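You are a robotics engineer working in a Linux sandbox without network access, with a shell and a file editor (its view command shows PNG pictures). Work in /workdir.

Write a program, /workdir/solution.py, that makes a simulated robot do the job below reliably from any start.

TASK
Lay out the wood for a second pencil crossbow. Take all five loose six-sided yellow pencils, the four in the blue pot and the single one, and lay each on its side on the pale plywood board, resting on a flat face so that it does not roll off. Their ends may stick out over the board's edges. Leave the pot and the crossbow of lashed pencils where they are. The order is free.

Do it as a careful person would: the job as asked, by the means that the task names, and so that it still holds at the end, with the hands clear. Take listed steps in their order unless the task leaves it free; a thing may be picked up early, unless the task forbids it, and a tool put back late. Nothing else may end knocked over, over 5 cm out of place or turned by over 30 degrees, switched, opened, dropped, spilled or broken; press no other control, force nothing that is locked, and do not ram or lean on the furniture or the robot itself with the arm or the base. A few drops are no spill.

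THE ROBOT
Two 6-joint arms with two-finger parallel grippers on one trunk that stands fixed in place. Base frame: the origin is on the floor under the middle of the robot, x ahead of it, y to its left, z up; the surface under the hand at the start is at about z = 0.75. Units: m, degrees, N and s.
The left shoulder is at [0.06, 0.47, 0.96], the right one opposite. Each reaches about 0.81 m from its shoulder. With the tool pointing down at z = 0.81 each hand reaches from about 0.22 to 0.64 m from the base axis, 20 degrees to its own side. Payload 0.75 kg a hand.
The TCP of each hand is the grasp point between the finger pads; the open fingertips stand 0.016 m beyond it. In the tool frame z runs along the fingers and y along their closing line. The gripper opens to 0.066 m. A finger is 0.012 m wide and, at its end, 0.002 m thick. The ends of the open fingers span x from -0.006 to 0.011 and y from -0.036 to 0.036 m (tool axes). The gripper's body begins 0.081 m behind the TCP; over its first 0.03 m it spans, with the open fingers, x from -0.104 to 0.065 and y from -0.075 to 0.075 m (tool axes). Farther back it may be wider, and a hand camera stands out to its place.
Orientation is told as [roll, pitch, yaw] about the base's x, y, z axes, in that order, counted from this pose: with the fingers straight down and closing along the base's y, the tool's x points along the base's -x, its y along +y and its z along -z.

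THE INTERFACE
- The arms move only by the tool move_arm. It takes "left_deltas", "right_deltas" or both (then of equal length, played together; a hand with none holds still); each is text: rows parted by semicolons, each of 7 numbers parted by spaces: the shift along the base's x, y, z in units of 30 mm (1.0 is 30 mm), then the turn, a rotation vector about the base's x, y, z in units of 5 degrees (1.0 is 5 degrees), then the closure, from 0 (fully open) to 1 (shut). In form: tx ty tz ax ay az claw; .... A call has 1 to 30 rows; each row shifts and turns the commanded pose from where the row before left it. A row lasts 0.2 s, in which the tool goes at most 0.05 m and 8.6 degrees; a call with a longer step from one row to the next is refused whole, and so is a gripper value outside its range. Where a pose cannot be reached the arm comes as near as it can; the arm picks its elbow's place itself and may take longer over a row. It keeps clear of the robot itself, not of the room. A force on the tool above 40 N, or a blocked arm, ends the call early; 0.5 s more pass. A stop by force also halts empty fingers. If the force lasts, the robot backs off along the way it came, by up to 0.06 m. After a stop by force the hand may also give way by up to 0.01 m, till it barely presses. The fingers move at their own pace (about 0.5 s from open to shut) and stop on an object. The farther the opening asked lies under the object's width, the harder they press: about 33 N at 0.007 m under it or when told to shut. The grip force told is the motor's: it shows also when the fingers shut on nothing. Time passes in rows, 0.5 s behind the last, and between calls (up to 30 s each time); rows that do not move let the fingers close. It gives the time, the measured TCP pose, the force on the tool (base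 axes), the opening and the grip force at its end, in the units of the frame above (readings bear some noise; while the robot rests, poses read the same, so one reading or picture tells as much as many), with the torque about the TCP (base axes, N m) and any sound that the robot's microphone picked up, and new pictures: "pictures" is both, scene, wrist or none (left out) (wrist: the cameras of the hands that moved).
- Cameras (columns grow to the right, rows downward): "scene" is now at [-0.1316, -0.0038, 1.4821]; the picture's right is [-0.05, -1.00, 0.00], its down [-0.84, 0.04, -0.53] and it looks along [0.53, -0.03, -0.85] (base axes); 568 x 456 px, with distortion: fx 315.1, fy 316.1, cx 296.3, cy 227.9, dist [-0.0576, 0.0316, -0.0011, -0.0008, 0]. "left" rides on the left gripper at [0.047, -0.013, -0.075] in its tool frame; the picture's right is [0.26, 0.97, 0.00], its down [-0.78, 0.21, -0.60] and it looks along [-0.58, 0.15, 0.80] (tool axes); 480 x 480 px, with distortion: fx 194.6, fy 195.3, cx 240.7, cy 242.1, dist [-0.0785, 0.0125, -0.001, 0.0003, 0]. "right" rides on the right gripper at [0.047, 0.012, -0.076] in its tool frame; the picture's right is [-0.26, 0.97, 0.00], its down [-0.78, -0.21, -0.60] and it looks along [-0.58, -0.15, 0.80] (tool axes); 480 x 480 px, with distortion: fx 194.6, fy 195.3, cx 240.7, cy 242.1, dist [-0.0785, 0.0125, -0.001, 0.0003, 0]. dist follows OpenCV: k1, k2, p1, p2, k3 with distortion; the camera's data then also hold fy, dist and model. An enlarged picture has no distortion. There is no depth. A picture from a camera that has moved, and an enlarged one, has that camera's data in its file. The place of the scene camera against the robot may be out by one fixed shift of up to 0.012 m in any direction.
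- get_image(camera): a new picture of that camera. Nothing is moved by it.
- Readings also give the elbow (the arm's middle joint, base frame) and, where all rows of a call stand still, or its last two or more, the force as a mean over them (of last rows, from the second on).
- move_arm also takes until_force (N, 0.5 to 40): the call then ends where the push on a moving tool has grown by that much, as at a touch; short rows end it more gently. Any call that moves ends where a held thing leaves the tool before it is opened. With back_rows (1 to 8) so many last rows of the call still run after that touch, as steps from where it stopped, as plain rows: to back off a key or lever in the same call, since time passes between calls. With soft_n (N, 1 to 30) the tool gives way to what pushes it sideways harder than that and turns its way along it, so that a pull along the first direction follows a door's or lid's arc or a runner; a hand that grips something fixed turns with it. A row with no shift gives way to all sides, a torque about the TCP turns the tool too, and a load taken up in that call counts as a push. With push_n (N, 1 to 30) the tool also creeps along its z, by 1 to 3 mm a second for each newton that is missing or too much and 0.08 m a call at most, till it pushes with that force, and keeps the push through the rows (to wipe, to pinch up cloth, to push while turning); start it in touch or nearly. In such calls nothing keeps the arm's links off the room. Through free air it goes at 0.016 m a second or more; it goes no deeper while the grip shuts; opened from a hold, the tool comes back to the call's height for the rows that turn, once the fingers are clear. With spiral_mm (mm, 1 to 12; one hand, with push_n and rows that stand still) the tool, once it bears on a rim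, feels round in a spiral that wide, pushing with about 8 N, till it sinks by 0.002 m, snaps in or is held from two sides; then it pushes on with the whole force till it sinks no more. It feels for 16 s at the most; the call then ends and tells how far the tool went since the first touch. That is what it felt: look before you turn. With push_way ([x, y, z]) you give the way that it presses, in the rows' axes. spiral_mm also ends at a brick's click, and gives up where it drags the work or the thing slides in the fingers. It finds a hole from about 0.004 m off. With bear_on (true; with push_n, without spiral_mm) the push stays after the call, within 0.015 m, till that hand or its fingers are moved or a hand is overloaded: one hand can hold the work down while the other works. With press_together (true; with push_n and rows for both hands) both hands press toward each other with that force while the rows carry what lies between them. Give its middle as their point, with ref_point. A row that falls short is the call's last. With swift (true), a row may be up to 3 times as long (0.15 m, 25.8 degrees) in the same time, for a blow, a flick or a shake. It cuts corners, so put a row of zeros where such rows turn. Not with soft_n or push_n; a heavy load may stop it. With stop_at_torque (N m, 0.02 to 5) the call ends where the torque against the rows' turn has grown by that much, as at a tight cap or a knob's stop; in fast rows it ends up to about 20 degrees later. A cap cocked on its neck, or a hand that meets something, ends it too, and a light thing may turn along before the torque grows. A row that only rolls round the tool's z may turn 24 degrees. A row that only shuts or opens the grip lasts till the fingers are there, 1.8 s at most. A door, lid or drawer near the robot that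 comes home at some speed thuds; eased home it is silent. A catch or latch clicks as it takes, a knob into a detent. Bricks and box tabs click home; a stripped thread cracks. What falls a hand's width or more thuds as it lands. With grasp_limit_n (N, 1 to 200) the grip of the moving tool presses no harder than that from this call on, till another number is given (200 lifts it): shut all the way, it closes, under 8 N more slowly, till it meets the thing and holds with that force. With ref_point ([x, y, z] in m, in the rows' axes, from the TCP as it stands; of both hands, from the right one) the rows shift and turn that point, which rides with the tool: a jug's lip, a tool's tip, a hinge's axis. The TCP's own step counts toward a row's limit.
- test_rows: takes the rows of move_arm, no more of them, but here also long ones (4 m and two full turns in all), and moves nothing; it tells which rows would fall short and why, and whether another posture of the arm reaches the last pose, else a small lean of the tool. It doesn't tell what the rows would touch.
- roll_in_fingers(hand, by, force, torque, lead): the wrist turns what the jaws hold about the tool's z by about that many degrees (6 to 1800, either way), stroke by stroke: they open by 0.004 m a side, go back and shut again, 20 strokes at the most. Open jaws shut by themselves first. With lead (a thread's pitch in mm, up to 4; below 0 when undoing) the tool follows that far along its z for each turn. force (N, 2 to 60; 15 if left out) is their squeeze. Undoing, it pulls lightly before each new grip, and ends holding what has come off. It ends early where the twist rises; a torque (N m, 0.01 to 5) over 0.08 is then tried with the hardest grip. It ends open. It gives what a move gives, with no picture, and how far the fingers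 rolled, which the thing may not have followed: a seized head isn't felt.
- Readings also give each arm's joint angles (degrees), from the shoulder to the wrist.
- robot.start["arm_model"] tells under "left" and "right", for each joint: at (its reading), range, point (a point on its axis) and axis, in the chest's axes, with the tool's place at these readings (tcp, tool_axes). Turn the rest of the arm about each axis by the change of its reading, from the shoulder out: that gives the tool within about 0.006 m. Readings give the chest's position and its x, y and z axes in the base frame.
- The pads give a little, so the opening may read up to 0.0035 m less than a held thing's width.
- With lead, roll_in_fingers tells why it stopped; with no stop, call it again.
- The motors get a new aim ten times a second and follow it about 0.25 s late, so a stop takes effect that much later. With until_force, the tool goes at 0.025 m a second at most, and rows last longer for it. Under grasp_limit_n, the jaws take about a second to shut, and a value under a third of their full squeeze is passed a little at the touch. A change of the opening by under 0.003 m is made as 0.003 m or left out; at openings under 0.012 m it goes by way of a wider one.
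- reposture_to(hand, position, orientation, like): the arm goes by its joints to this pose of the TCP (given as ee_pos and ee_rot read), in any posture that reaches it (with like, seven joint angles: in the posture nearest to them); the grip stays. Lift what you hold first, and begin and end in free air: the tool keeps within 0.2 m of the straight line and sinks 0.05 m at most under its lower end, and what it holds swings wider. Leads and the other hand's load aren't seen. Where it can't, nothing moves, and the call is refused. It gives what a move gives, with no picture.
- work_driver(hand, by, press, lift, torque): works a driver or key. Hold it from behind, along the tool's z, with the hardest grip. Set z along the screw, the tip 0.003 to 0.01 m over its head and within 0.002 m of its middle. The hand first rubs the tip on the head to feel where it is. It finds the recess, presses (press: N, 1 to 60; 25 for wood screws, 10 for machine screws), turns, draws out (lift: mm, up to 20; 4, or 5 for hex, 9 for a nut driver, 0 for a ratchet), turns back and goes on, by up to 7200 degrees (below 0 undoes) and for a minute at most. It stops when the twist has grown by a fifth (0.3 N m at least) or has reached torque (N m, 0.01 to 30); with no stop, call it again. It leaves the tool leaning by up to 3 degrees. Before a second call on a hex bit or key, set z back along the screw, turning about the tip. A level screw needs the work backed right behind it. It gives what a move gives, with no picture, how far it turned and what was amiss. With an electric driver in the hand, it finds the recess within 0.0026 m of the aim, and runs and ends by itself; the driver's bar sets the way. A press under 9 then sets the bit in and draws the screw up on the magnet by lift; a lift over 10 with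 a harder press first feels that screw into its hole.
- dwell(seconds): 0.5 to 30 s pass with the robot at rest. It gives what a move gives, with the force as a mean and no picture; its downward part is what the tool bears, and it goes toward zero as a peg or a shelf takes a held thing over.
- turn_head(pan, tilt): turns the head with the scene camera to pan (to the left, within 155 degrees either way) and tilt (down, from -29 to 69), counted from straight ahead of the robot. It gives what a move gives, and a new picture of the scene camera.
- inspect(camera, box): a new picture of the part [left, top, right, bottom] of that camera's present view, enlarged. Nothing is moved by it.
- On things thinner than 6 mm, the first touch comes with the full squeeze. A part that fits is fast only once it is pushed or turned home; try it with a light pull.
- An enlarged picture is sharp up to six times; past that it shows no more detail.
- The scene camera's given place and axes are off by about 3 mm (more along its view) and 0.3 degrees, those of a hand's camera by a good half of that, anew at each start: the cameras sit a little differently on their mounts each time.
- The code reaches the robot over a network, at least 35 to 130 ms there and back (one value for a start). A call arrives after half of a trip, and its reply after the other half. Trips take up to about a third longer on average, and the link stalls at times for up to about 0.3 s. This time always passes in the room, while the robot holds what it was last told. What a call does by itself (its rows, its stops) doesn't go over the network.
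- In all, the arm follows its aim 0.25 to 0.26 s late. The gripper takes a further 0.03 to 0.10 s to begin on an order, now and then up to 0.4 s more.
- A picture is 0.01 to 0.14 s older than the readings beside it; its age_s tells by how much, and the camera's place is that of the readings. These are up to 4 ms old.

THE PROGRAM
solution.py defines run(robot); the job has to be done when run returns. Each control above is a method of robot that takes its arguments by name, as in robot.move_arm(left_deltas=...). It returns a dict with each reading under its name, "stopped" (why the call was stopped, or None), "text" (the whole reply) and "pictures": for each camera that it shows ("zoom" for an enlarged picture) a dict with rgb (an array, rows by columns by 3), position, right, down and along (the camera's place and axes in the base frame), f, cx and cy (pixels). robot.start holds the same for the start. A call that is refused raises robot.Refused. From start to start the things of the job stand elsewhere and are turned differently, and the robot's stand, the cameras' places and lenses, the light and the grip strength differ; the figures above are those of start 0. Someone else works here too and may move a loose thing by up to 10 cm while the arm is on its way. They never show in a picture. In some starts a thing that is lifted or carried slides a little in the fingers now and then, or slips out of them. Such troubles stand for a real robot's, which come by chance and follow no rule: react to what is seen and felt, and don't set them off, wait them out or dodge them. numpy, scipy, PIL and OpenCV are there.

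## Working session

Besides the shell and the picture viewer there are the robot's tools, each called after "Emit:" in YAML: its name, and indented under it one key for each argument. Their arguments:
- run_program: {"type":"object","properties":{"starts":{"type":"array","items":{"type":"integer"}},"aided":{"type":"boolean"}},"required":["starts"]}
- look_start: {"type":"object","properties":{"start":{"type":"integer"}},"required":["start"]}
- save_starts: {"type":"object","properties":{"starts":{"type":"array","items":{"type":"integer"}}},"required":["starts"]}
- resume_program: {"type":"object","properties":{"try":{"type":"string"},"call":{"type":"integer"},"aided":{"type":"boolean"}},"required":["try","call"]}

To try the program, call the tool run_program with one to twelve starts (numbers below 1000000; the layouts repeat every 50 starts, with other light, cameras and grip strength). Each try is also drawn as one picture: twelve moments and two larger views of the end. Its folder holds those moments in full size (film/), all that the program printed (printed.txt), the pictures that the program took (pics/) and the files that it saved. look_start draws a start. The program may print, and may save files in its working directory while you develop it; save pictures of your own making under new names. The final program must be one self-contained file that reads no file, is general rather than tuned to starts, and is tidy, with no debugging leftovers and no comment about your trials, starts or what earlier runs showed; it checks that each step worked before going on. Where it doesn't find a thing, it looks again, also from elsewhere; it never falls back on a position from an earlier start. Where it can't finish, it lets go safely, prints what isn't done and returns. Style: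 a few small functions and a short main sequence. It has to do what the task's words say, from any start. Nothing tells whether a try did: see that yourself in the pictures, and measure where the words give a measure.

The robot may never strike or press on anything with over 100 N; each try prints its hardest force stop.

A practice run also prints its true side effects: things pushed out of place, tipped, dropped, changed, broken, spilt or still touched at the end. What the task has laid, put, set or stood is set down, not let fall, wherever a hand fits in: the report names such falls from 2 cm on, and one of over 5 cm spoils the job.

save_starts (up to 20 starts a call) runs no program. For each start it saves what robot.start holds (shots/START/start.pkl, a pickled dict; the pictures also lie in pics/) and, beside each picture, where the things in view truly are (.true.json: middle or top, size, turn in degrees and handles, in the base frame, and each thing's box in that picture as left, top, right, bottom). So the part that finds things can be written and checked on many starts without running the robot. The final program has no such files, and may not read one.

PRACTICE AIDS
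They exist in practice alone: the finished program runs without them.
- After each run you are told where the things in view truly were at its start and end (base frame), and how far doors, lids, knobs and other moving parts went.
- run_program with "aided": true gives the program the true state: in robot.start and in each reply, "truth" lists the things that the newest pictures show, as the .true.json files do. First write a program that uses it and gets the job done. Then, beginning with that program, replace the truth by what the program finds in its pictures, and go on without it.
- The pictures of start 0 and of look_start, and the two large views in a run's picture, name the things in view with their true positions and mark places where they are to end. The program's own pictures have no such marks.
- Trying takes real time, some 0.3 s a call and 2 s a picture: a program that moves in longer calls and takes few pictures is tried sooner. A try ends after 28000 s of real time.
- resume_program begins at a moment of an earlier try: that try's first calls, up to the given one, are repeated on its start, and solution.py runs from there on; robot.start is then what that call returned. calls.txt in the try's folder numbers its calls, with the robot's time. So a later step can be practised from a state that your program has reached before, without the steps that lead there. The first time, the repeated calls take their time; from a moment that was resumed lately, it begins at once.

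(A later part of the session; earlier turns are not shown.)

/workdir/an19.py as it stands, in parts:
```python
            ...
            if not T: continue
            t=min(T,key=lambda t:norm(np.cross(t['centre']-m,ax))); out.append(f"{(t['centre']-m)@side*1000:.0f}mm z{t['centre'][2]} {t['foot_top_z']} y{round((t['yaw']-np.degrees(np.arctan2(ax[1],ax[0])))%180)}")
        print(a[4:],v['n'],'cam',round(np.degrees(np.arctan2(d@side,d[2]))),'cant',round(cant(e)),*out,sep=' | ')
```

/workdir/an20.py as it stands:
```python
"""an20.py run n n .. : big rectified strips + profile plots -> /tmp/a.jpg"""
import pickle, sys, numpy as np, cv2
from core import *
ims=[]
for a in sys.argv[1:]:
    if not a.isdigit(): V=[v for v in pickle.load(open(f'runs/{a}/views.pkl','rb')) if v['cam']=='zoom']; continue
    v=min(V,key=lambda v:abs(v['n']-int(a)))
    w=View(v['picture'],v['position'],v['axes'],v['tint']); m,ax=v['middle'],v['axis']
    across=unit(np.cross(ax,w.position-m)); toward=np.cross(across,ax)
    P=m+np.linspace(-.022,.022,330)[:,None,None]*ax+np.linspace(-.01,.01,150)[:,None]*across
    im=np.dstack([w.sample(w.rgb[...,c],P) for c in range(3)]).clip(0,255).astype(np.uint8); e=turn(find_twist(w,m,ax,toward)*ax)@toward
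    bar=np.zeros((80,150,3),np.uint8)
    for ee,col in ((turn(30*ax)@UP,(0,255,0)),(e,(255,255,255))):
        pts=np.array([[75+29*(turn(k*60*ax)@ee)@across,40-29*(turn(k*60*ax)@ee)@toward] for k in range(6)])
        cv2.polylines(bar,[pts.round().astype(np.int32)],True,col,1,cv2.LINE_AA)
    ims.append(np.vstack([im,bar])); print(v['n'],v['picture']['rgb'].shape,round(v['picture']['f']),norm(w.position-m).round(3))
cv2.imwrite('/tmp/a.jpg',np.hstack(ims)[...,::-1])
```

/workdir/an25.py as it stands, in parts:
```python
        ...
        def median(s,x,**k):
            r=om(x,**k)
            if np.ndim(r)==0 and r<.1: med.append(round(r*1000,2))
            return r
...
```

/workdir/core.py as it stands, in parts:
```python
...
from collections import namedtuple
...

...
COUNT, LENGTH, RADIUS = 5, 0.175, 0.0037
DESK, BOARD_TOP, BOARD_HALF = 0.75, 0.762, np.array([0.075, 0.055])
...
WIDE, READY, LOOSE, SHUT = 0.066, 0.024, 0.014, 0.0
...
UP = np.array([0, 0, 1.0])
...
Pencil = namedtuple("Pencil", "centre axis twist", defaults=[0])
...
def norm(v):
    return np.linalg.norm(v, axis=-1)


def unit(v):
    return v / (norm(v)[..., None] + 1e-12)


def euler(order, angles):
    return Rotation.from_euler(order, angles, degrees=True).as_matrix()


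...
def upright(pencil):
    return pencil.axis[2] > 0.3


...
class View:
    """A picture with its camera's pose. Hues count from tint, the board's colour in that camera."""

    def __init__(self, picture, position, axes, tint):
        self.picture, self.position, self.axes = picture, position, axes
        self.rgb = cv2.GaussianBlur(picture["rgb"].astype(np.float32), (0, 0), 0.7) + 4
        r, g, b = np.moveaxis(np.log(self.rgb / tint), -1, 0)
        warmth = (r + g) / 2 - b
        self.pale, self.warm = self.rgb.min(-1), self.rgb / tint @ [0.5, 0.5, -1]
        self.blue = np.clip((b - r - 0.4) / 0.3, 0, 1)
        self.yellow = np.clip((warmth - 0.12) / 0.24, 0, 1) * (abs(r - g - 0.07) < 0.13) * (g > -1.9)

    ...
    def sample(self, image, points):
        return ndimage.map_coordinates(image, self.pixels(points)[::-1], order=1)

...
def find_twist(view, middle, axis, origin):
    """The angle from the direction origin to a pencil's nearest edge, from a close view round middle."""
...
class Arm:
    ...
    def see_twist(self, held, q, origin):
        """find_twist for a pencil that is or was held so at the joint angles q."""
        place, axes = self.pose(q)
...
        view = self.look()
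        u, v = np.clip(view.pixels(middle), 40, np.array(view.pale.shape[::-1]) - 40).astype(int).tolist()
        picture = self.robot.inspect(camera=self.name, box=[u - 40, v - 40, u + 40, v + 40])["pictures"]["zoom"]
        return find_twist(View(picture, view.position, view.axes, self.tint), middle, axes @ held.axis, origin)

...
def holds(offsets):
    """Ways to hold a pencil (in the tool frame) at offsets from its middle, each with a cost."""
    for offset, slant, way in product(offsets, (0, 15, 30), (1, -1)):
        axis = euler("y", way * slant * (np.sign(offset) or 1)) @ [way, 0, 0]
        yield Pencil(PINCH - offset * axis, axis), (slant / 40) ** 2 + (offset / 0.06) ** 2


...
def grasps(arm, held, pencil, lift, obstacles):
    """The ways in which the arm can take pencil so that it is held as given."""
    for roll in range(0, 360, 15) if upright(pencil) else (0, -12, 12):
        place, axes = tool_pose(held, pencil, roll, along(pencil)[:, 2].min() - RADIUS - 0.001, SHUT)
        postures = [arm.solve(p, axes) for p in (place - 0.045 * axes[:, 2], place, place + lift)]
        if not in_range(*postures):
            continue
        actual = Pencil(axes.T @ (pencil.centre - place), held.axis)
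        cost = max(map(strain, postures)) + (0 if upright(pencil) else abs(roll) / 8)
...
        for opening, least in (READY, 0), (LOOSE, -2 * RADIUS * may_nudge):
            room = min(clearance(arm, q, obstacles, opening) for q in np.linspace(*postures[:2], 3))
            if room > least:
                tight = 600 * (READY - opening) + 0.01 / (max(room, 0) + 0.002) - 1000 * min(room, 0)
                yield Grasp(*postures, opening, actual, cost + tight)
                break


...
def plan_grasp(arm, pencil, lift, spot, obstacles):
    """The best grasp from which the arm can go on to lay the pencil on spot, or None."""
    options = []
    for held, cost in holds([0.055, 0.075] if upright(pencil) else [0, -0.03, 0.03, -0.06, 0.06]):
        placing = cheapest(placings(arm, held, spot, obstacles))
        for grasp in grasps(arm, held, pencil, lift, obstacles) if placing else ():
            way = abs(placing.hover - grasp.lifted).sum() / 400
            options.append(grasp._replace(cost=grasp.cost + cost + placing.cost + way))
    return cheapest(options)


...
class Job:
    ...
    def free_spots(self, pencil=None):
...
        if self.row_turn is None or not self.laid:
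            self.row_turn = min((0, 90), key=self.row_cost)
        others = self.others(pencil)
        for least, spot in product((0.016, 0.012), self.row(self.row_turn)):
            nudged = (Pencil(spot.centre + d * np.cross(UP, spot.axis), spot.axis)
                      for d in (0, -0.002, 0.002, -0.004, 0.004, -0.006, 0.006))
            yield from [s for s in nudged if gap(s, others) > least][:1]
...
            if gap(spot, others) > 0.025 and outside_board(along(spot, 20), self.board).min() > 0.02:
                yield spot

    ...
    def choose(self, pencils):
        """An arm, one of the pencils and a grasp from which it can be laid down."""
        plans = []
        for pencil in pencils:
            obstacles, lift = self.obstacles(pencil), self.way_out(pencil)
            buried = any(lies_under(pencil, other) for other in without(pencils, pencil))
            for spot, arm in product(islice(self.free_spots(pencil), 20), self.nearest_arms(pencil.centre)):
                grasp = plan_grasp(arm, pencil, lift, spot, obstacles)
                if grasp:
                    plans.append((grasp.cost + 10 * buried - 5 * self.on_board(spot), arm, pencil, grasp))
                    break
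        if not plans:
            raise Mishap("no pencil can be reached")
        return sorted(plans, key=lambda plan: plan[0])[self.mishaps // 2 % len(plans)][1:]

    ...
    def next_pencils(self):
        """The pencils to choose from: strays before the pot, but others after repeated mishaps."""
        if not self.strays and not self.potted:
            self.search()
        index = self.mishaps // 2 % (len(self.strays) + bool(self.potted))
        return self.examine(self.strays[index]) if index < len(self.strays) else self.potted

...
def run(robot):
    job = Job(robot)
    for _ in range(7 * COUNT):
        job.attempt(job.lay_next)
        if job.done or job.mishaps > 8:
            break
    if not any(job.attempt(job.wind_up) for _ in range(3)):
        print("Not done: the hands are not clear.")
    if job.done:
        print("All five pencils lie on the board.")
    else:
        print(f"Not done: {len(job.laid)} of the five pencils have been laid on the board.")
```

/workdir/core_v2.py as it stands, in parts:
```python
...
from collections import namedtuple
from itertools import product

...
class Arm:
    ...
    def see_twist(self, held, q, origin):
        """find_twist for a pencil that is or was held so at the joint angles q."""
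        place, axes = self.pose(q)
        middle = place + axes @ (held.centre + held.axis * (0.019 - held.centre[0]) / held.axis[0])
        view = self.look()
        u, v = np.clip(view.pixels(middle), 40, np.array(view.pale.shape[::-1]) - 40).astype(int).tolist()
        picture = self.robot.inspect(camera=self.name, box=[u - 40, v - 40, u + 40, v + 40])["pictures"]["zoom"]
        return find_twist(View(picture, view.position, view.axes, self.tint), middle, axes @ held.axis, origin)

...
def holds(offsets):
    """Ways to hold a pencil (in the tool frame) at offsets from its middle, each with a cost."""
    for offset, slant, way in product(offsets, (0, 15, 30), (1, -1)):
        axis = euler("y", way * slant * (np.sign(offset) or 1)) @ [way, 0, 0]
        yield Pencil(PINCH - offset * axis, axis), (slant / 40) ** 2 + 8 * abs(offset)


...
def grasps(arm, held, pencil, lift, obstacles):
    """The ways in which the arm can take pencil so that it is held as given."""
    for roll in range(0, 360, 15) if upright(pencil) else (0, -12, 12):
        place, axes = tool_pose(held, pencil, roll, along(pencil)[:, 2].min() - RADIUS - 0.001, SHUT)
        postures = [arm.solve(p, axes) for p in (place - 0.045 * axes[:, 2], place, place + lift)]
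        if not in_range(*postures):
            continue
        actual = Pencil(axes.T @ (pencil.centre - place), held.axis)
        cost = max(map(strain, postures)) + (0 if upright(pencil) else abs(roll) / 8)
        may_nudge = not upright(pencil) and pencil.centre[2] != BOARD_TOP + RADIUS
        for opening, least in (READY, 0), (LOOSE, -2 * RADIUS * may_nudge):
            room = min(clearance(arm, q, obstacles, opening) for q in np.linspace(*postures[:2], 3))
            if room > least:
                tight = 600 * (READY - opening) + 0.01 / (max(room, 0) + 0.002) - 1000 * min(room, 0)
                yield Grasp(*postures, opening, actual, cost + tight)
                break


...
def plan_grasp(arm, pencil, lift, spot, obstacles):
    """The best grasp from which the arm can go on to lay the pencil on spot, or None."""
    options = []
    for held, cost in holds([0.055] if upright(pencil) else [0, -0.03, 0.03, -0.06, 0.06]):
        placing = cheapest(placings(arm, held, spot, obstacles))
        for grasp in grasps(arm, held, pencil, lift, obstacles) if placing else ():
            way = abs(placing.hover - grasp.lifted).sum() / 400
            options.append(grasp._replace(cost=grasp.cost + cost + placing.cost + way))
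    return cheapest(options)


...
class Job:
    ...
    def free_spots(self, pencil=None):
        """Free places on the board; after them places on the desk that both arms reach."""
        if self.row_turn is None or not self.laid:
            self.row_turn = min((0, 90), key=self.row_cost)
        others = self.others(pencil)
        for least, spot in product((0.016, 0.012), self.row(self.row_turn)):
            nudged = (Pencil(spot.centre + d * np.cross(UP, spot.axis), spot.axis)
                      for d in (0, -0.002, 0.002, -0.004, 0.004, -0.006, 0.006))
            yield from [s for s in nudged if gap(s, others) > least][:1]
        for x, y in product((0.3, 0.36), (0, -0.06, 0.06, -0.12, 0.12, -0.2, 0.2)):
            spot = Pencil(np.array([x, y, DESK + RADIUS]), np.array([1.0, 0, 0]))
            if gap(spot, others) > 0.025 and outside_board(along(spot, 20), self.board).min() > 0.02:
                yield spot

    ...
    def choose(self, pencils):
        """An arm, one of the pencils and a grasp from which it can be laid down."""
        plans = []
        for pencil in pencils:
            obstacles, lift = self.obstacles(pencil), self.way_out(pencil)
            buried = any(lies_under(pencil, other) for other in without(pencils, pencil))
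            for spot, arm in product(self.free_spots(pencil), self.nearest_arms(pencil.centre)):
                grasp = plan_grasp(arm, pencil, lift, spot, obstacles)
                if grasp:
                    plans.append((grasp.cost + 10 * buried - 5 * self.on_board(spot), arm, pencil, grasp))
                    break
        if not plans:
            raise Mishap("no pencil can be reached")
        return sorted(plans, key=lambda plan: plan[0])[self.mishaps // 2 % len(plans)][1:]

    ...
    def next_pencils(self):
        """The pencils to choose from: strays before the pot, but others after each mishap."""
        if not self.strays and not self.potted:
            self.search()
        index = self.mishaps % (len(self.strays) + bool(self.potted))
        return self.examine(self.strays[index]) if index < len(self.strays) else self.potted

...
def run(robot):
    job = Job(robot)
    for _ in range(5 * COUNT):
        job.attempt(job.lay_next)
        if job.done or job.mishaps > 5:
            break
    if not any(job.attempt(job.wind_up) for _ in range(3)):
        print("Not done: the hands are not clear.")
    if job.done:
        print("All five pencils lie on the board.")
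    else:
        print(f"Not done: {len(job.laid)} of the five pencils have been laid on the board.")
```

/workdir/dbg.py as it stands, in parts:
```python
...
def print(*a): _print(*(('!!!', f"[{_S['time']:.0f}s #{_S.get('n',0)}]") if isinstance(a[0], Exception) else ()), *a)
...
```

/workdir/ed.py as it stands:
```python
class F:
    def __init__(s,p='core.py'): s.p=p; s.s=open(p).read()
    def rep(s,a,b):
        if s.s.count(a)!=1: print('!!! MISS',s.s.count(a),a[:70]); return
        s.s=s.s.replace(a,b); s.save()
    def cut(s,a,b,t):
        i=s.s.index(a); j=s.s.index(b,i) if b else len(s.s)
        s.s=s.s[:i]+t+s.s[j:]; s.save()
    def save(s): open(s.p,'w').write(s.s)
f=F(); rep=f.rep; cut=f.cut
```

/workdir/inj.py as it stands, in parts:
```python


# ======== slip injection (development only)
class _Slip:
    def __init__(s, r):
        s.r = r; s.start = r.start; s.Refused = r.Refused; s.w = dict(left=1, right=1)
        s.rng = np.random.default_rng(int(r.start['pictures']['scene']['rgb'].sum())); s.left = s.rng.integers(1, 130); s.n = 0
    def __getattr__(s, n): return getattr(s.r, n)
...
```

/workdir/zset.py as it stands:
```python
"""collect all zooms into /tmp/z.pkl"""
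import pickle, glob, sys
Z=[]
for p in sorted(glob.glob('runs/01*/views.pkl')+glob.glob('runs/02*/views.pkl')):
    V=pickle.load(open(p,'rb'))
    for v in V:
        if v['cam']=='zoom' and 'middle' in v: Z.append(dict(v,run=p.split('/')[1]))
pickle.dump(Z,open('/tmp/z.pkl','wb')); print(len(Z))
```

```bash
cd /workdir && python3 - <<'E'
from ed import *
rep('from itertools import product','from itertools import islice, product')
rep('(slant / 40) ** 2 + 8 * abs(offset)','(slant / 40) ** 2 + (offset / 0.06) ** 2')
rep('holds([0.055] if upright(pencil)','holds([0.055, 0.075] if upright(pencil)')
rep('may_nudge = not upright(pencil) and pencil.centre[2] != BOARD_TOP + RADIUS','may_nudge = pencil.centre[2] != BOARD_TOP + RADIUS')
rep('''        middle = place + axes @ (held.centre + held.axis * (0.019 - held.centre[0]) / held.axis[0])
''','''        station = np.clip((0.019 - held.centre[0]) / held.axis[0], -0.45 * LENGTH, 0.45 * LENGTH)
        middle = place + axes @ (held.centre + station * held.axis)
''')
rep('''        for x, y in product((0.3, 0.36), (0, -0.06, 0.06, -0.12, 0.12, -0.2, 0.2)):
            spot = Pencil(np.array([x, y, DESK + RADIUS]), np.array([1.0, 0, 0]))''','''        for yaw, y, x in product((0, 60, -60), (0, -0.06, 0.06, -0.12, 0.12, -0.2, 0.2, -0.35), (0.32, 0.38)):
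            spot = Pencil(np.array([x, y, DESK + RADIUS]), euler("z", yaw)[:, 0])''')
rep('"""Free places on the board; after them places on the desk that both arms reach."""','"""Free places on the board; after them places on the desk, to take the pencil anew from."""')
rep('product(self.free_spots(pencil), self','product(islice(self.free_spots(pencil), 20), self')
rep('index = self.mishaps % (len','index = self.mishaps // 2 % (len')
rep('strays before the pot, but others after each mishap','strays before the pot, but others after repeated mishaps')
rep('job.mishaps > 5','job.mishaps > 8')
E
cat core.py dbg.py inj.py > solution.py; python3 mock.py 20 24 | cut -c1-200
```

```text
20 on=5 pot [ 0.32 -0.25] board [ 0.37  0.03 53.48] sim 591 cpu 19 worst 0.003 right@446 | 
21 on=5 pot [ 0.37 -0.15] board [  0.35   0.1  109.15] sim 534 cpu 18 worst 0.0033 right@404 | 
22 on=5 pot [ 0.32 -0.25] board [  0.4    0.05 106.34] sim 603 cpu 18 worst 0.0029 right@526 | 
23 on=5 pot [ 0.27 -0.25] board [  0.31   0.06 137.6 ] sim 477 cpu 16 worst 0.0032 right@307 | 
```

Emit:
run_program:
  starts: [257,310,505,558,611,663]
  aided: true

```text
start 257: the program ran to its end; ended at 683 s after 280 calls; force stops 0; side effects: none; picture: runs/015_start257/film.png
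truly, at the start (base frame, m): yellow pencil middle [0.379, -0.277, 0.84], turned -90.0 degrees; plywood board middle [0.42, 0.032, 0.756], turned -24.0 degrees; yellow pencil middle [0.397, -0.242, 0.84], turned -90.0 degrees; yellow pencil middle [0.361, -0.223, 0.84], turned -90.0 degrees; yellow pencil middle [0.343, -0.258, 0.84], turned -90.0 degrees; yellow pencil middle [0.39, 0.2, 0.754], turned -90.0 degrees; pencil pot middle [0.37, -0.25, 0.8], turned -90.0 degrees; rubber band middle [0.558, 0.059, 0.751]; knotted rubber band middle [0.574, -0.344, 0.751]; spare plastic dart middle [0.568, 0.283, 0.756], turned -88.0 degrees; knotted rubber band middle [0.567, -0.405, 0.751]; spare plastic dart middle [0.583, 0.283, 0.756], turned -89.0 degrees; red dart tray middle [0.59, 0.28, 0.758], turned -90.0 degrees; spare plastic dart middle [0.598, 0.274, 0.756], turned -90.0 degrees; spare plastic dart middle [0.612, 0.281, 0.756], turned -91.0 degrees; rubber band middle [0.732, 0.05, 0.751]
truly, at the end (base frame, m): yellow pencil middle [0.403, 0.042, 0.765], turned 157.0 degrees; plywood board middle [0.419, 0.034, 0.756], turned -25.0 degrees; yellow pencil middle [0.385, 0.049, 0.765], turned 157.0 degrees; yellow pencil middle [0.437, 0.027, 0.766], turned 155.0 degrees; yellow pencil middle [0.42, 0.036, 0.765], turned -24.0 degrees; yellow pencil middle [0.453, 0.017, 0.766], turned -24.0 degrees; pencil pot middle [0.37, -0.252, 0.8], turned -88.0 degrees; knotted rubber band middle [0.567, -0.405, 0.751]; knotted rubber band middle [0.574, -0.344, 0.751]; pencil crossbow middle [0.368, -0.815, 0.76], turned -90.0 degrees; spare plastic dart middle [0.568, 0.283, 0.756], turned -88.0 degrees
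truly, parts that move: red target paddle turns from 0 (shut) to 92 (open) degrees: -0 at the start, -0 to -0 on the way, -0 at the end; blue target paddle turns from 0 (shut) to 92 (open) degrees: -0 at the start, -0 to -0 on the way, -0 at the end; lamp head turns from -50 (shut) to 25 (open) degrees: 0 at the start, 0 to 0 on the way, 0 at the end; clothes peg lever turns from 0 (shut) to 19 (open) degrees: -0 at the start, -0 to -0 on the way, -0 at the end; clothes peg lever turns from 0 (shut) to 19 (open) degrees: -0 at the start, -0 to -0 on the way, -0 at the end; clothes peg lever turns from 0 (shut) to 19 (open) degrees: -0 at the start, -0 to -0 on the way, -0 at the end; clothes peg lever turns from 0 (shut) to 19 (open) degrees: -0 at the start, -0 to -0 on the way, -0 at the end; clothes peg trigger turns from 0 (shut) to 19 (open) degrees: -0 at the start, -0 to -0 on the way, -0 at the end
!!! [287s #103] the rows must be a list of 1 to 30 entries
!!! INJECTED at [0.3047, -0.4683, 1.0868] 0.0
!!! [297s #110] the right arm stopped: slipped
!!! INJECTED at [0.3987, -0.2371, 0.9362] 0.0
!!! [502s #200] the right arm stopped: slipped
All five pencils lie on the board.
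real 648 sim 682.8

start 310: the program ran to its end; ended at 707 s after 292 calls; force stops 0; side effects: pencil was dropped, not set down; yellow pencil was let fall 6 cm into its place; picture: runs/015_start310/film.png
truly, at the start (base frame, m): yellow pencil middle [0.279, -0.277, 0.84], turned -90.0 degrees; plywood board middle [0.329, -0.06, 0.756], turned 121.0 degrees; yellow pencil middle [0.297, -0.242, 0.84], turned -90.0 degrees; yellow pencil middle [0.261, -0.223, 0.84], turned -90.0 degrees; yellow pencil middle [0.243, -0.258, 0.84], turned -90.0 degrees; yellow pencil middle [0.29, 0.2, 0.754], turned -90.0 degrees; pencil pot middle [0.27, -0.25, 0.8], turned -90.0 degrees; rubber band middle [0.458, 0.059, 0.751]; knotted rubber band middle [0.467, -0.405, 0.751]; knotted rubber band middle [0.474, -0.344, 0.751]; white plastic dart middle [0.563, -0.37, 0.751], turned -90.0 degrees; pen barrel middle [0.599, -0.368, 0.754], turned 93.0 degrees; spare plastic dart middle [0.468, 0.283, 0.756], turned -88.0 degrees; rubber band middle [0.632, 0.05, 0.751]; spare plastic dart middle [0.498, 0.274, 0.756], turned -90.0 degrees; spare plastic dart middle [0.483, 0.283, 0.756], turned -89.0 degrees
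truly, at the end (base frame, m): yellow pencil middle [0.312, -0.071, 0.766], turned -150.0 degrees; plywood board middle [0.327, -0.063, 0.756], turned 120.0 degrees; yellow pencil middle [0.327, -0.062, 0.765], turned -149.0 degrees; yellow pencil middle [0.345, -0.054, 0.766], turned 31.0 degrees; yellow pencil middle [0.294, -0.08, 0.765], turned -150.0 degrees; yellow pencil middle [0.359, -0.043, 0.766], turned 30.0 degrees; pencil pot middle [0.27, -0.25, 0.8], turned -90.0 degrees; knotted rubber band middle [0.467, -0.405, 0.751]; spare plastic dart middle [0.468, 0.283, 0.756], turned -88.0 degrees; spare plastic dart middle [0.483, 0.283, 0.756], turned -89.0 degrees; red dart tray middle [0.49, 0.28, 0.758], turned -90.0 degrees; spare plastic dart middle [0.498, 0.274, 0.756], turned -90.0 degrees; white plastic dart middle [0.563, -0.37, 0.751], turned -90.0 degrees; lamp head middle [0.678, -0.356, 1.219], turned to 0.0 degrees (shut -50.0, open 25.0); spare plastic dart middle [0.512, 0.281, 0.756], turned -91.0 degrees; red target paddle middle [0.609, 0.325, 0.807], turned to -0.0 degrees (shut 0.0, open 92.0)
truly, parts that move: red target paddle turns from 0 (shut) to 92 (open) degrees: -0 at the start, -0 to -0 on the way, -0 at the end; lamp head turns from -50 (shut) to 25 (open) degrees: 0 at the start, 0 to 0 on the way, 0 at the end; blue target paddle turns from 0 (shut) to 92 (open) degrees: -0 at the start, -0 to -0 on the way, -0 at the end; clothes peg lever turns from 0 (shut) to 19 (open) degrees: -0 at the start, -0 to -0 on the way, -0 at the end
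!!! INJECTED at [0.3011, -0.3098, 1.0038] 0.0
!!! [261s #96] the right arm stopped: slipped
!!! INJECTED at [0.3555, -0.147, 0.8722] 0.0
!!! [453s #178] the right arm stopped: slipped
!!! INJECTED at [0.3274, -0.1021, 0.8021] 0.0
!!! [519s #209] the right arm stopped: slipped
All five pencils lie on the board.
real 673 sim 706.9

start 505: the program ran to its end; ended at 729 s after 273 calls; force stops 0; side effects: none; picture: runs/015_start505/film.png
truly, at the start (base frame, m): yellow pencil middle [0.328, -0.277, 0.84], turned -90.0 degrees; plywood board middle [0.378, 0.061, 0.756], turned -105.0 degrees; yellow pencil middle [0.347, -0.242, 0.84], turned -90.0 degrees; yellow pencil middle [0.311, -0.223, 0.84], turned -90.0 degrees; yellow pencil middle [0.293, -0.258, 0.84], turned -90.0 degrees; yellow pencil middle [0.34, 0.2, 0.754], turned -90.0 degrees; rubber band middle [0.508, 0.059, 0.751]; lamp head middle [0.728, -0.356, 1.219], turned to 0.0 degrees (shut -50.0, open 25.0); knotted rubber band middle [0.517, -0.405, 0.751]; pencil pot middle [0.32, -0.25, 0.8], turned -90.0 degrees; knotted rubber band middle [0.524, -0.344, 0.751]; spare plastic dart middle [0.518, 0.283, 0.756], turned -88.0 degrees; spare plastic dart middle [0.533, 0.283, 0.756], turned -89.0 degrees; spare plastic dart middle [0.548, 0.274, 0.756], turned -90.0 degrees; red dart tray middle [0.54, 0.28, 0.758], turned -90.0 degrees; white plastic dart middle [0.613, -0.37, 0.751], turned -90.0 degrees
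truly, at the end (base frame, m): yellow pencil middle [0.397, 0.058, 0.765], turned -16.0 degrees; plywood board middle [0.377, 0.061, 0.756], turned -105.0 degrees; yellow pencil middle [0.377, 0.064, 0.766], turned 165.0 degrees; yellow pencil middle [0.359, 0.066, 0.765], turned 166.0 degrees; yellow pencil middle [0.339, 0.07, 0.766], turned 166.0 degrees; yellow pencil middle [0.414, 0.046, 0.766], turned -15.0 degrees; pencil pot middle [0.321, -0.25, 0.8], turned -91.0 degrees; knotted rubber band middle [0.517, -0.405, 0.751]; knotted rubber band middle [0.524, -0.344, 0.751]; spare plastic dart middle [0.518, 0.283, 0.756], turned -88.0 degrees; spare plastic dart middle [0.533, 0.283, 0.756], turned -89.0 degrees; red dart tray middle [0.54, 0.28, 0.758], turned -90.0 degrees; pencil crossbow middle [0.318, -0.815, 0.76], turned -90.0 degrees; spare plastic dart middle [0.548, 0.274, 0.756], turned -90.0 degrees; spare plastic dart middle [0.562, 0.281, 0.756], turned -91.0 degrees; white plastic dart middle [0.613, -0.37, 0.751], turned -90.0 degrees
truly, parts that move: lamp head turns from -50 (shut) to 25 (open) degrees: 0 at the start, 0 to 0 on the way, 0 at the end; red target paddle turns from 0 (shut) to 92 (open) degrees: -0 at the start, -0 to -0 on the way, -0 at the end; blue target paddle turns from 0 (shut) to 92 (open) degrees: -0 at the start, -0 to -0 on the way, -0 at the end; clothes peg lever turns from 0 (shut) to 19 (open) degrees: -0 at the start, -0 to -0 on the way, -0 at the end; clothes peg lever turns from 0 (shut) to 19 (open) degrees: -0 at the start, -0 to -0 on the way, -0 at the end; clothes peg lever turns from 0 (shut) to 19 (open) degrees: -0 at the start, -0 to -0 on the way, -0 at the end
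!!! INJECTED at [0.355, -0.2403, 1.0424] 0.0
!!! [394s #141] the right arm stopped: slipped
!!! INJECTED at [0.2926, -0.2987, 0.9782] 0.0
!!! [527s #194] the right arm stopped: slipped
All five pencils lie on the board.
real 676 sim 728.7

start 558: the program ran to its end; ended at 795 s after 293 calls; force stops 0; side effects: none; picture: runs/015_start558/film.png
truly, at the start (base frame, m): yellow pencil middle [0.329, -0.177, 0.84], turned -90.0 degrees; plywood board middle [0.301, -0.006, 0.756], turned 11.0 degrees; yellow pencil middle [0.347, -0.142, 0.84], turned -90.0 degrees; yellow pencil middle [0.311, -0.123, 0.84], turned -90.0 degrees; yellow pencil middle [0.293, -0.158, 0.84], turned -90.0 degrees; yellow pencil middle [0.34, 0.3, 0.754], turned -90.0 degrees; knotted rubber band middle [0.517, -0.305, 0.751]; knotted rubber band middle [0.524, -0.244, 0.751]; white plastic dart middle [0.613, -0.27, 0.751], turned -90.0 degrees; pencil pot middle [0.32, -0.15, 0.8], turned -90.0 degrees; rubber band middle [0.508, 0.159, 0.751]; pen barrel middle [0.649, -0.268, 0.754], turned 93.0 degrees; clothes peg lever middle [0.564, -0.578, 0.759], turned to -0.0 degrees (shut 0.0, open 19.0); clothes peg middle [0.572, -0.575, 0.759], turned -90.0 degrees; clothes peg middle [0.592, -0.58, 0.759], turned -90.0 degrees; clothes peg lever middle [0.601, -0.577, 0.759], turned to -0.0 degrees (shut 0.0, open 19.0)
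truly, at the end (base frame, m): yellow pencil middle [0.301, -0.004, 0.765], turned 101.0 degrees; plywood board middle [0.302, -0.005, 0.756], turned 11.0 degrees; yellow pencil middle [0.298, 0.015, 0.765], turned -79.0 degrees; yellow pencil middle [0.306, -0.045, 0.765], turned 101.0 degrees; yellow pencil middle [0.306, -0.027, 0.765], turned -78.0 degrees; yellow pencil middle [0.29, 0.031, 0.766], turned -78.0 degrees; pencil crossbow middle [0.318, -0.715, 0.76], turned -90.0 degrees; spare plastic dart middle [0.518, 0.383, 0.756], turned -88.0 degrees; spare plastic dart middle [0.533, 0.383, 0.756], turned -89.0 degrees; red dart tray middle [0.54, 0.38, 0.758], turned -90.0 degrees; spare plastic dart middle [0.548, 0.374, 0.756], turned -90.0 degrees; knotted rubber band middle [0.517, -0.305, 0.751]; spare plastic dart middle [0.562, 0.381, 0.756], turned -91.0 degrees; clothes peg lever middle [0.564, -0.578, 0.759], turned to -0.0 degrees (shut 0.0, open 19.0); clothes peg middle [0.572, -0.575, 0.759], turned -90.0 degrees; pencil pot middle [0.319, -0.15, 0.8], turned -90.0 degrees
truly, parts that move: clothes peg lever turns from 0 (shut) to 19 (open) degrees: -0 at the start, -0 to -0 on the way, -0 at the end; clothes peg lever turns from 0 (shut) to 19 (open) degrees: -0 at the start, -0 to -0 on the way, -0 at the end; clothes peg lever turns from 0 (shut) to 19 (open) degrees: -0 at the start, -0 to -0 on the way, -0 at the end; red target paddle turns from 0 (shut) to 92 (open) degrees: -0 at the start, -0 to -0 on the way, -0 at the end; clothes peg trigger turns from 0 (shut) to 19 (open) degrees: -0 at the start, -0 to -0 on the way, -0 at the end; lamp head turns from -50 (shut) to 25 (open) degrees: 0 at the start, 0 to 0 on the way, 0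 at the end; blue target paddle turns from 0 (shut) to 92 (open) degrees: -0 at the start, -0 to -0 on the way, -0 at the end
!!! INJECTED at [0.3543, 0.1542, 0.8252] 0.0
!!! [240s #75] the left arm stopped: slipped
!!! INJECTED at [0.3157, -0.1153, 1.0449] 0.0
!!! [586s #211] the right arm stopped: slipped
All five pencils lie on the board.
real 720 sim 794.7

start 611: the program ran to its end; ended at 850 s after 334 calls; force stops 0; side effects: pencil was dropped, not set down; yellow pencil was let fall 6 cm into its place; picture: runs/015_start611/film.png
truly, at the start (base frame, m): yellow pencil middle [0.278, -0.227, 0.84], turned -90.0 degrees; plywood board middle [0.382, -0.031, 0.756], turned 61.0 degrees; yellow pencil middle [0.297, -0.192, 0.84], turned -90.0 degrees; yellow pencil middle [0.261, -0.173, 0.84], turned -90.0 degrees; yellow pencil middle [0.243, -0.208, 0.84], turned -90.0 degrees; yellow pencil middle [0.29, 0.25, 0.754], turned -90.0 degrees; rubber band middle [0.459, 0.109, 0.751]; pencil pot middle [0.27, -0.2, 0.8], turned -90.0 degrees; knotted rubber band middle [0.467, -0.355, 0.751]; knotted rubber band middle [0.474, -0.294, 0.751]; rubber band middle [0.632, 0.1, 0.751]; spare plastic dart middle [0.468, 0.333, 0.756], turned -88.0 degrees; white plastic dart middle [0.563, -0.32, 0.751], turned -90.0 degrees; spare plastic dart middle [0.498, 0.324, 0.756], turned -90.0 degrees; spare plastic dart middle [0.483, 0.333, 0.756], turned -89.0 degrees; red dart tray middle [0.49, 0.33, 0.758], turned -90.0 degrees
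truly, at the end (base frame, m): yellow pencil middle [0.349, -0.016, 0.765], turned -29.0 degrees; plywood board middle [0.383, -0.031, 0.756], turned 61.0 degrees; yellow pencil middle [0.399, -0.043, 0.765], turned -29.0 degrees; yellow pencil middle [0.366, -0.021, 0.766], turned -29.0 degrees; yellow pencil middle [0.381, -0.032, 0.765], turned -28.0 degrees; yellow pencil middle [0.416, -0.049, 0.766], turned -29.0 degrees; spare plastic dart middle [0.468, 0.333, 0.756], turned -88.0 degrees; spare plastic dart middle [0.483, 0.333, 0.756], turned -89.0 degrees; pencil pot middle [0.268, -0.2, 0.8], turned -90.0 degrees; red dart tray middle [0.49, 0.33, 0.758], turned -90.0 degrees; spare plastic dart middle [0.498, 0.324, 0.756], turned -90.0 degrees; pencil crossbow middle [0.268, -0.765, 0.76], turned -90.0 degrees; spare plastic dart middle [0.512, 0.331, 0.756], turned -91.0 degrees; clothes peg lever middle [0.514, -0.628, 0.759], turned to -0.0 degrees (shut 0.0, open 19.0); clothes peg middle [0.522, -0.625, 0.759], turned -90.0 degrees; red target paddle middle [0.609, 0.374, 0.807], turned to -0.0 degrees (shut 0.0, open 92.0)
truly, parts that move: red target paddle turns from 0 (shut) to 92 (open) degrees: -0 at the start, -0 to -0 on the way, -0 at the end; clothes peg lever turns from 0 (shut) to 19 (open) degrees: -0 at the start, -0 to -0 on the way, -0 at the end; blue target paddle turns from 0 (shut) to 92 (open) degrees: -0 at the start, -0 to -0 on the way, -0 at the end; clothes peg lever turns from 0 (shut) to 19 (open) degrees: -0 at the start, -0 to -0 on the way, -0 at the end; clothes peg lever turns from 0 (shut) to 19 (open) degrees: -0 at the start, -0 to -0 on the way, -0 at the end; lamp head turns from -50 (shut) to 25 (open) degrees: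 0 at the start, 0 to 0 on the way, 0 at the end; green target paddle turns from 0 (shut) to 92 (open) degrees: -0 at the start, -0 to -0 on the way, -0 at the end; clothes peg lever turns from 0 (shut) to 19 (open) degrees: -0 at the start, -0 to -0 on the way, -0 at the end
!!! INJECTED at [0.2697, -0.2561, 1.0489] 0.0
!!! [302s #107] the right arm stopped: slipped
!!! INJECTED at [0.3145, -0.2093, 1.0014] 0.0
!!! [348s #127] the right arm stopped: slipped
!!! INJECTED at [0.379, -0.1003, 0.8364] 0.0
!!! [400s #150] the right arm stopped: slipped
!!! [513s #201] no pencil can be reached
!!! [572s #220] no pencil can be reached
All five pencils lie on the board.
real 810 sim 849.9

start 663: the program ran to its end; ended at 758 s after 301 calls; force stops 0; side effects: pencil was dropped, not set down; pencil was dropped, not set down; yellow pencil was let fall 8 cm into its place; yellow pencil was let fall 11 cm into its place; picture: runs/015_start663/film.png
truly, at the start (base frame, m): yellow pencil middle [0.378, -0.227, 0.84], turned -90.0 degrees; plywood board middle [0.39, 0.117, 0.756], turned -135.0 degrees; yellow pencil middle [0.397, -0.192, 0.84], turned -90.0 degrees; yellow pencil middle [0.361, -0.173, 0.84], turned -90.0 degrees; yellow pencil middle [0.343, -0.208, 0.84], turned -90.0 degrees; yellow pencil middle [0.39, 0.25, 0.754], turned -90.0 degrees; pencil pot middle [0.37, -0.2, 0.8], turned -90.0 degrees; knotted rubber band middle [0.574, -0.294, 0.751]; knotted rubber band middle [0.567, -0.355, 0.751]; white plastic dart middle [0.663, -0.32, 0.751], turned -90.0 degrees; rubber band middle [0.559, 0.109, 0.751]; pen barrel middle [0.699, -0.318, 0.754], turned 93.0 degrees; spare plastic dart middle [0.568, 0.333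, 0.756], turned -88.0 degrees; lamp head middle [0.778, -0.306, 1.219], turned to 0.0 degrees (shut -50.0, open 25.0); spare plastic dart middle [0.583, 0.333, 0.756], turned -89.0 degrees; red dart tray middle [0.59, 0.33, 0.758], turned -90.0 degrees
truly, at the end (base frame, m): yellow pencil middle [0.381, 0.129, 0.766], turned -48.0 degrees; plywood board middle [0.39, 0.117, 0.756], turned -136.0 degrees; yellow pencil middle [0.39, 0.111, 0.766], turned -46.0 degrees; yellow pencil middle [0.417, 0.086, 0.765], turned -46.0 degrees; yellow pencil middle [0.405, 0.095, 0.765], turned -46.0 degrees; yellow pencil middle [0.362, 0.141, 0.766], turned -46.0 degrees; pencil pot middle [0.369, -0.2, 0.8], turned -90.0 degrees; pencil crossbow middle [0.368, -0.765, 0.76], turned -90.0 degrees; knotted rubber band middle [0.567, -0.355, 0.751]; spare plastic dart middle [0.568, 0.333, 0.756], turned -88.0 degrees; spare plastic dart middle [0.583, 0.333, 0.756], turned -89.0 degrees; red dart tray middle [0.59, 0.33, 0.758], turned -90.0 degrees; knotted rubber band middle [0.574, -0.294, 0.751]; spare plastic dart middle [0.598, 0.324, 0.756], turned -90.0 degrees
truly, parts that move: lamp head turns from -50 (shut) to 25 (open) degrees: 0 at the start, 0 to 0 on the way, 0 at the end; red target paddle turns from 0 (shut) to 92 (open) degrees: -0 at the start, -0 to -0 on the way, -0 at the end; blue target paddle turns from 0 (shut) to 92 (open) degrees: -0 at the start, -0 to -0 on the way, -0 at the end; clothes peg lever turns from 0 (shut) to 19 (open) degrees: -0 at the start, -0 to -0 on the way, -0 at the end
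!!! INJECTED at [0.3279, 0.0821, 0.8493] 0.0
!!! [282s #100] the right arm stopped: slipped
!!! INJECTED at [0.3205, -0.2207, 0.9173] 0.0
!!! [424s #160] the right arm stopped: slipped
!!! INJECTED at [0.3309, 0.098, 0.9176] 0.0
!!! [479s #183] the right arm stopped: slipped
All five pencils lie on the board.
real 703 sim 757.8
```

```bash
cd /workdir && cp core.py core_v3.py; cat > an26.py <<'E'
"""true pencil moves between surveys"""
import pickle, sys, numpy as np
for a in sys.argv[1:]:
    V=[v for v in pickle.load(open(f'runs/{a}/views.pkl','rb')) if v['cam']=='scene']; old=None; print(a)
    for v in V:
        P=np.array([t['centre'] for t in v['truth']['yellow pencil']])
        if old is not None and len(P)==5:
            D=np.linalg.norm(P[:,None]-old,axis=-1); gone=old[D.min(0)>.004]; new=P[D.min(1)>.004]
            if len(new): print('  ',v['n'],gone.tolist(),'->',new.tolist())
        if len(P)==5: old=P
E
python3 an26.py 015_start663 015_start611 015_start310 | cut -c1-200; grep -E "choose|!!!" runs/015_start611/log.txt | cut -c1-150 | tail -12
```

```text
015_start663
   80 [[0.39, 0.25, 0.754]] -> [[0.362, 0.141, 0.766]]
   106 [[0.378, -0.227, 0.84]] -> [[0.368, 0.128, 0.765]]
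   145 [[0.368, 0.128, 0.765]] -> [[0.379, 0.131, 0.765]]
   165 [[0.343, -0.208, 0.84]] -> [[0.352, -0.197, 0.83]]
   189 [[0.397, -0.192, 0.84]] -> [[0.391, 0.109, 0.766]]
   220 [[0.352, -0.197, 0.83]] -> [[0.405, 0.096, 0.766]]
   290 [[0.36, -0.173, 0.84]] -> [[0.417, 0.086, 0.765]]
015_start611
   89 [[0.29, 0.25, 0.754]] -> [[0.415, -0.049, 0.766]]
   112 [[0.278, -0.227, 0.84], [0.243, -0.208, 0.84]] -> [[0.253, -0.205, 0.83], [0.242, -0.201, 0.84]]
   133 [[0.298, -0.195, 0.84], [0.242, -0.201, 0.84]] -> [[0.264, -0.218, 0.83], [0.242, -0.195, 0.84]]
   156 [[0.264, -0.218, 0.83], [0.261, -0.173, 0.84]] -> [[0.401, -0.046, 0.765], [0.248, -0.183, 0.84]]
   187 [[0.243, -0.194, 0.84]] -> [[0.38, -0.032, 0.765]]
   257 [[0.248, -0.183, 0.84]] -> [[0.365, -0.021, 0.766]]
   324 [[0.251, -0.208, 0.831]] -> [[0.349, -0.016, 0.765]]
015_start310
   82 [[0.29, 0.2, 0.754]] -> [[0.361, -0.04, 0.766]]
   101 [[0.279, -0.277, 0.84]] -> [[0.276, -0.267, 0.83]]
   130 [[0.261, -0.223, 0.84]] -> [[0.346, -0.052, 0.766]]
   160 [[0.298, -0.242, 0.84], [0.243, -0.258, 0.84]] -> [[0.328, -0.061, 0.765], [0.242, -0.253, 0.84]]
   184 [[0.276, -0.267, 0.83]] -> [[0.328, -0.114, 0.766]]
   215 [[0.328, -0.114, 0.766]] -> [[0.309, -0.069, 0.766]]
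   246 [[0.242, -0.252, 0.84]] -> [[0.294, -0.08, 0.765]]
[332s #120] choose right [ 0.306 -0.195  0.84 ] q [ 14.  22. 140. 101.  75.  32.] held [-51.1  -0.   23.7] [ 0.97  0.   -0.26] cost 2.2 row 0 cpu 0.9
!!! INJECTED at [0.3145, -0.2093, 1.0014] 0.0
!!! [348s #127] the right arm stopped: slipped
[375s #140] choose right [ 0.272 -0.215  0.829] q [ 15.  32. 120.  57.  93.  -9.] held [-51.1  -0.   23.7] [ 0.97  0.   -0.26] cost 2.97 row 0 cpu 0.9
!!! INJECTED at [0.379, -0.1003, 0.8364] 0.0
!!! [400s #150] the right arm stopped: slipped
[428s #163] choose right [ 0.252 -0.196  0.839] q [ 21.  16. 144.  91.  78.   9.] held [-73.    0.    9.5] [1. 0. 0.] cost 17.5 row 0 cpu 0.6
!!! [513s #201] no pencil can be reached
!!! [572s #220] no pencil can be reached
[623s #235] choose right [ 0.257 -0.183  0.839] q [ 31.  26. 107.  48.  89.  38.] held [-51.1   0.   23.7] [ 0.97  0.   -0.26] cost 3.29 row 0 cpu 0.3
[707s #271] choose right [ 0.41  -0.044  0.763] q [ 54.  44.  81. -15.  41.   2.] held [ 2.3  0.3 10.7] [ 0.97  0.   -0.26] cost 14.59 row 0 cpu 0.3
[772s #302] choose right [ 0.261 -0.207  0.83 ] q [ 20.  21. 132.  69.  77.   4.] held [-53.    0.    9.5] [1. 0. 0.] cost 1.94 row 0 cpu 0.2
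```

```bash
cd /workdir && python3 - <<'E'
from ed import *
rep('''        may_nudge = pencil.centre[2] != BOARD_TOP + RADIUS
        for opening, least in (READY, 0), (LOOSE, -2 * RADIUS * may_nudge):''','''        for opening, least in (READY, 0), (LOOSE, -nudge):''')
rep('''    """The ways in which the arm can take pencil so that it is held as given."""
''','''    """The ways in which the arm can take pencil so that it is held as given.

    Where there is no room, the fingers may nudge its neighbours; in the row on the board only slightly.
    """
    nudge = 0.003 if pencil.centre[2] == BOARD_TOP + RADIUS else 2 * RADIUS
''')
E
cat > an27.py <<'E'
"""truth stance at release vs at the end (aided runs)"""
import pickle, sys, glob, numpy as np
from core import *
n=0
for p in sorted(sum((glob.glob(f'runs/{a}*/views.pkl') for a in sys.argv[1:]),[])):
    V=pickle.load(open(p,'rb')); E=[v for v in V if v['cam']=='scene'][-1]['truth']['yellow pencil']
    for v in V:
        if v['cam']!='zoom' or v['middle'][2]>.785: continue
        m,ax=v['middle'],v['axis']; tw=find_twist(View(v['picture'],v['position'],v['axes'],v['tint']),m,ax,UP); n+=1
        t=min(v['truth']['yellow pencil'],key=lambda t:norm(np.cross(t['centre']-m,ax))); e=min(E,key=lambda e:norm(np.subtract(e['centre'],t['centre'])))
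        if t['foot_top_z']!=e['foot_top_z'] or abs(tw)<23 or t['foot_top_z'] not in([.76,.77],[.762,.769]): print(p.split('/')[1],v['n'],round(tw),t['centre'],t['foot_top_z'],e['centre'],e['foot_top_z'])
print(n)
E
python3 an27.py 010 011 014 015
```

```text
011_start12 142 28 [0.342, 0.106, 0.765] [0.76, 0.77] [0.342, 0.104, 0.766] [0.761, 0.771]
011_start12 171 -2 [0.323, 0.1, 0.766] [0.762, 0.769] [0.335, 0.102, 0.766] [0.761, 0.771]
011_start12 203 -24 [0.325, 0.103, 0.765] [0.76, 0.77] [0.335, 0.102, 0.766] [0.761, 0.771]
014_start102 313 2 [0.343, -0.002, 0.766] [0.761, 0.771] [0.341, -0.003, 0.766] [0.762, 0.769]
014_start153 206 0 [0.346, -0.01, 0.766] [0.762, 0.769] [0.345, -0.009, 0.765] [0.76, 0.77]
015_start663 141 -28 [0.379, 0.131, 0.765] [0.76, 0.77] [0.381, 0.129, 0.766] [0.762, 0.769]
015_start663 215 28 [0.405, 0.096, 0.766] [0.761, 0.771] [0.405, 0.095, 0.765] [0.76, 0.77]
115
```

```bash
cd /workdir && python3 an20.py 015_start663 215 014_start102 313 && cp /tmp/a.jpg /tmp/b.jpg && python3 - <<'E'
import pickle, cv2, numpy as np
V=[v for v in pickle.load(open('runs/015_start663/views.pkl','rb')) if v['cam']=='scene' and v['picture']['f']>800]
ims=[cv2.imread('/tmp/b.jpg')]
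for v in V[-3:]: print(v['n'],[(t['centre'],t['foot_top_z']) for t in v['truth']['yellow pencil'] if t['centre'][2]<.78])
for v in V[-3],V[-1]: ims.append(cv2.resize(v['picture']['rgb'][125:330,190:380,::-1],None,fx=2,fy=2,interpolation=cv2.INTER_CUBIC))
cv2.imwrite('/tmp/a.jpg',np.hstack(ims))
E
```

```text
215 (480, 480, 3) 1096 0.13
313 (480, 480, 3) 1098 0.141
221 [([0.381, 0.13, 0.766], [0.762, 0.769]), ([0.391, 0.11, 0.766], [0.762, 0.769]), ([0.405, 0.096, 0.766], [0.761, 0.771]), ([0.362, 0.142, 0.766], [0.762, 0.769])]
261 [([0.381, 0.13, 0.766], [0.762, 0.769]), ([0.39, 0.111, 0.766], [0.762, 0.769]), ([0.405, 0.095, 0.765], [0.76, 0.77]), ([0.362, 0.142, 0.766], [0.762, 0.769])]
291 [([0.381, 0.129, 0.766], [0.762, 0.769]), ([0.39, 0.111, 0.766], [0.762, 0.769]), ([0.417, 0.086, 0.765], [0.76, 0.77]), ([0.405, 0.095, 0.765], [0.76, 0.77]), ([0.362, 0.141, 0.766], [0.762, 0.769])]
```

View /tmp/a.jpg

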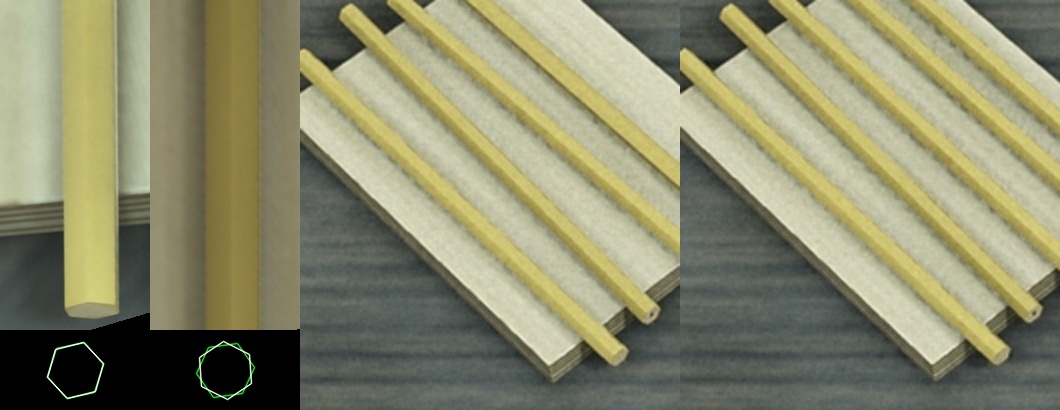

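```bash
cd /workdir; python3 zset.py; cat > prof.py <<'E'
"""cache best-skew rgb profiles of all zooms -> /tmp/p.pkl"""
import pickle
from core import *
Z=pickle.load(open('/tmp/z.pkl','rb')); P=[]
EDGE={('011_start12',171),('013_start919',110),('013_start919',218),('014_start102',313),('014_start153',206),('015_start663',215)}
for v in Z:
    view=View(v['picture'],v['position'],v['axes'],v['tint']); middle,axis=v['middle'],v['axis']
    across = unit(np.cross(axis, view.position - middle)); toward = np.cross(across, axis)
    stations, offsets = np.linspace(-0.007, 0.007, 80)[:, None, None], np.arange(-0.012, 0.012, 0.0001)[:, None]
    pr=[np.array([np.median(view.sample(view.rgb[..., c], middle + stations * (axis + skew * across) + offsets * across), axis=0) + 4 for c in range(3)]) for skew in np.linspace(-0.15, 0.15, 31)]
    p=max(pr,key=lambda p:(ndimage.gaussian_filter1d(np.log([p[0],p[0]/p[2]]),1,order=1)**2).sum())
    P.append(dict(run=v['run'],n=v['n'],p=p,near=RADIUS / ((view.position - middle) @ toward),up=np.degrees(np.arctan2(across[2],toward[2])),down=middle[2]<.785,edge=(v['run'],v['n']) in EDGE))
pickle.dump(P,open('/tmp/p.pkl','wb'))
E
python3 prof.py; cat > pl.py <<'E'
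import pickle,sys,cv2,numpy as np
P=pickle.load(open('/tmp/p.pkl','rb')); S=[P[int(i)] for i in sys.argv[1:]] or [p for p in P if p['edge']]; ims=[]
for p in S:
    im=np.full((260,320,3),255,np.uint8)
    for c,col in enumerate(((0,0,255),(0,160,0),(255,0,0))): cv2.polylines(im,[np.column_stack([np.arange(160)*2*16,(262-p['p'][c][40:200])*16]).astype(np.int32)],False,col,1,cv2.LINE_AA,4)
    cv2.putText(im,f"{p['run']} {p['n']} up{p['up']:.0f}",(2,255),0,.45,(0,0,0)); ims.append(im)
ims+=[ims[0]*0]*(-len(ims)%3); cv2.imwrite('/tmp/a.jpg',np.vstack([np.hstack(ims[i:i+3]) for i in range(0,len(ims),3)]))
E
python3 pl.py
```

```text
336
```

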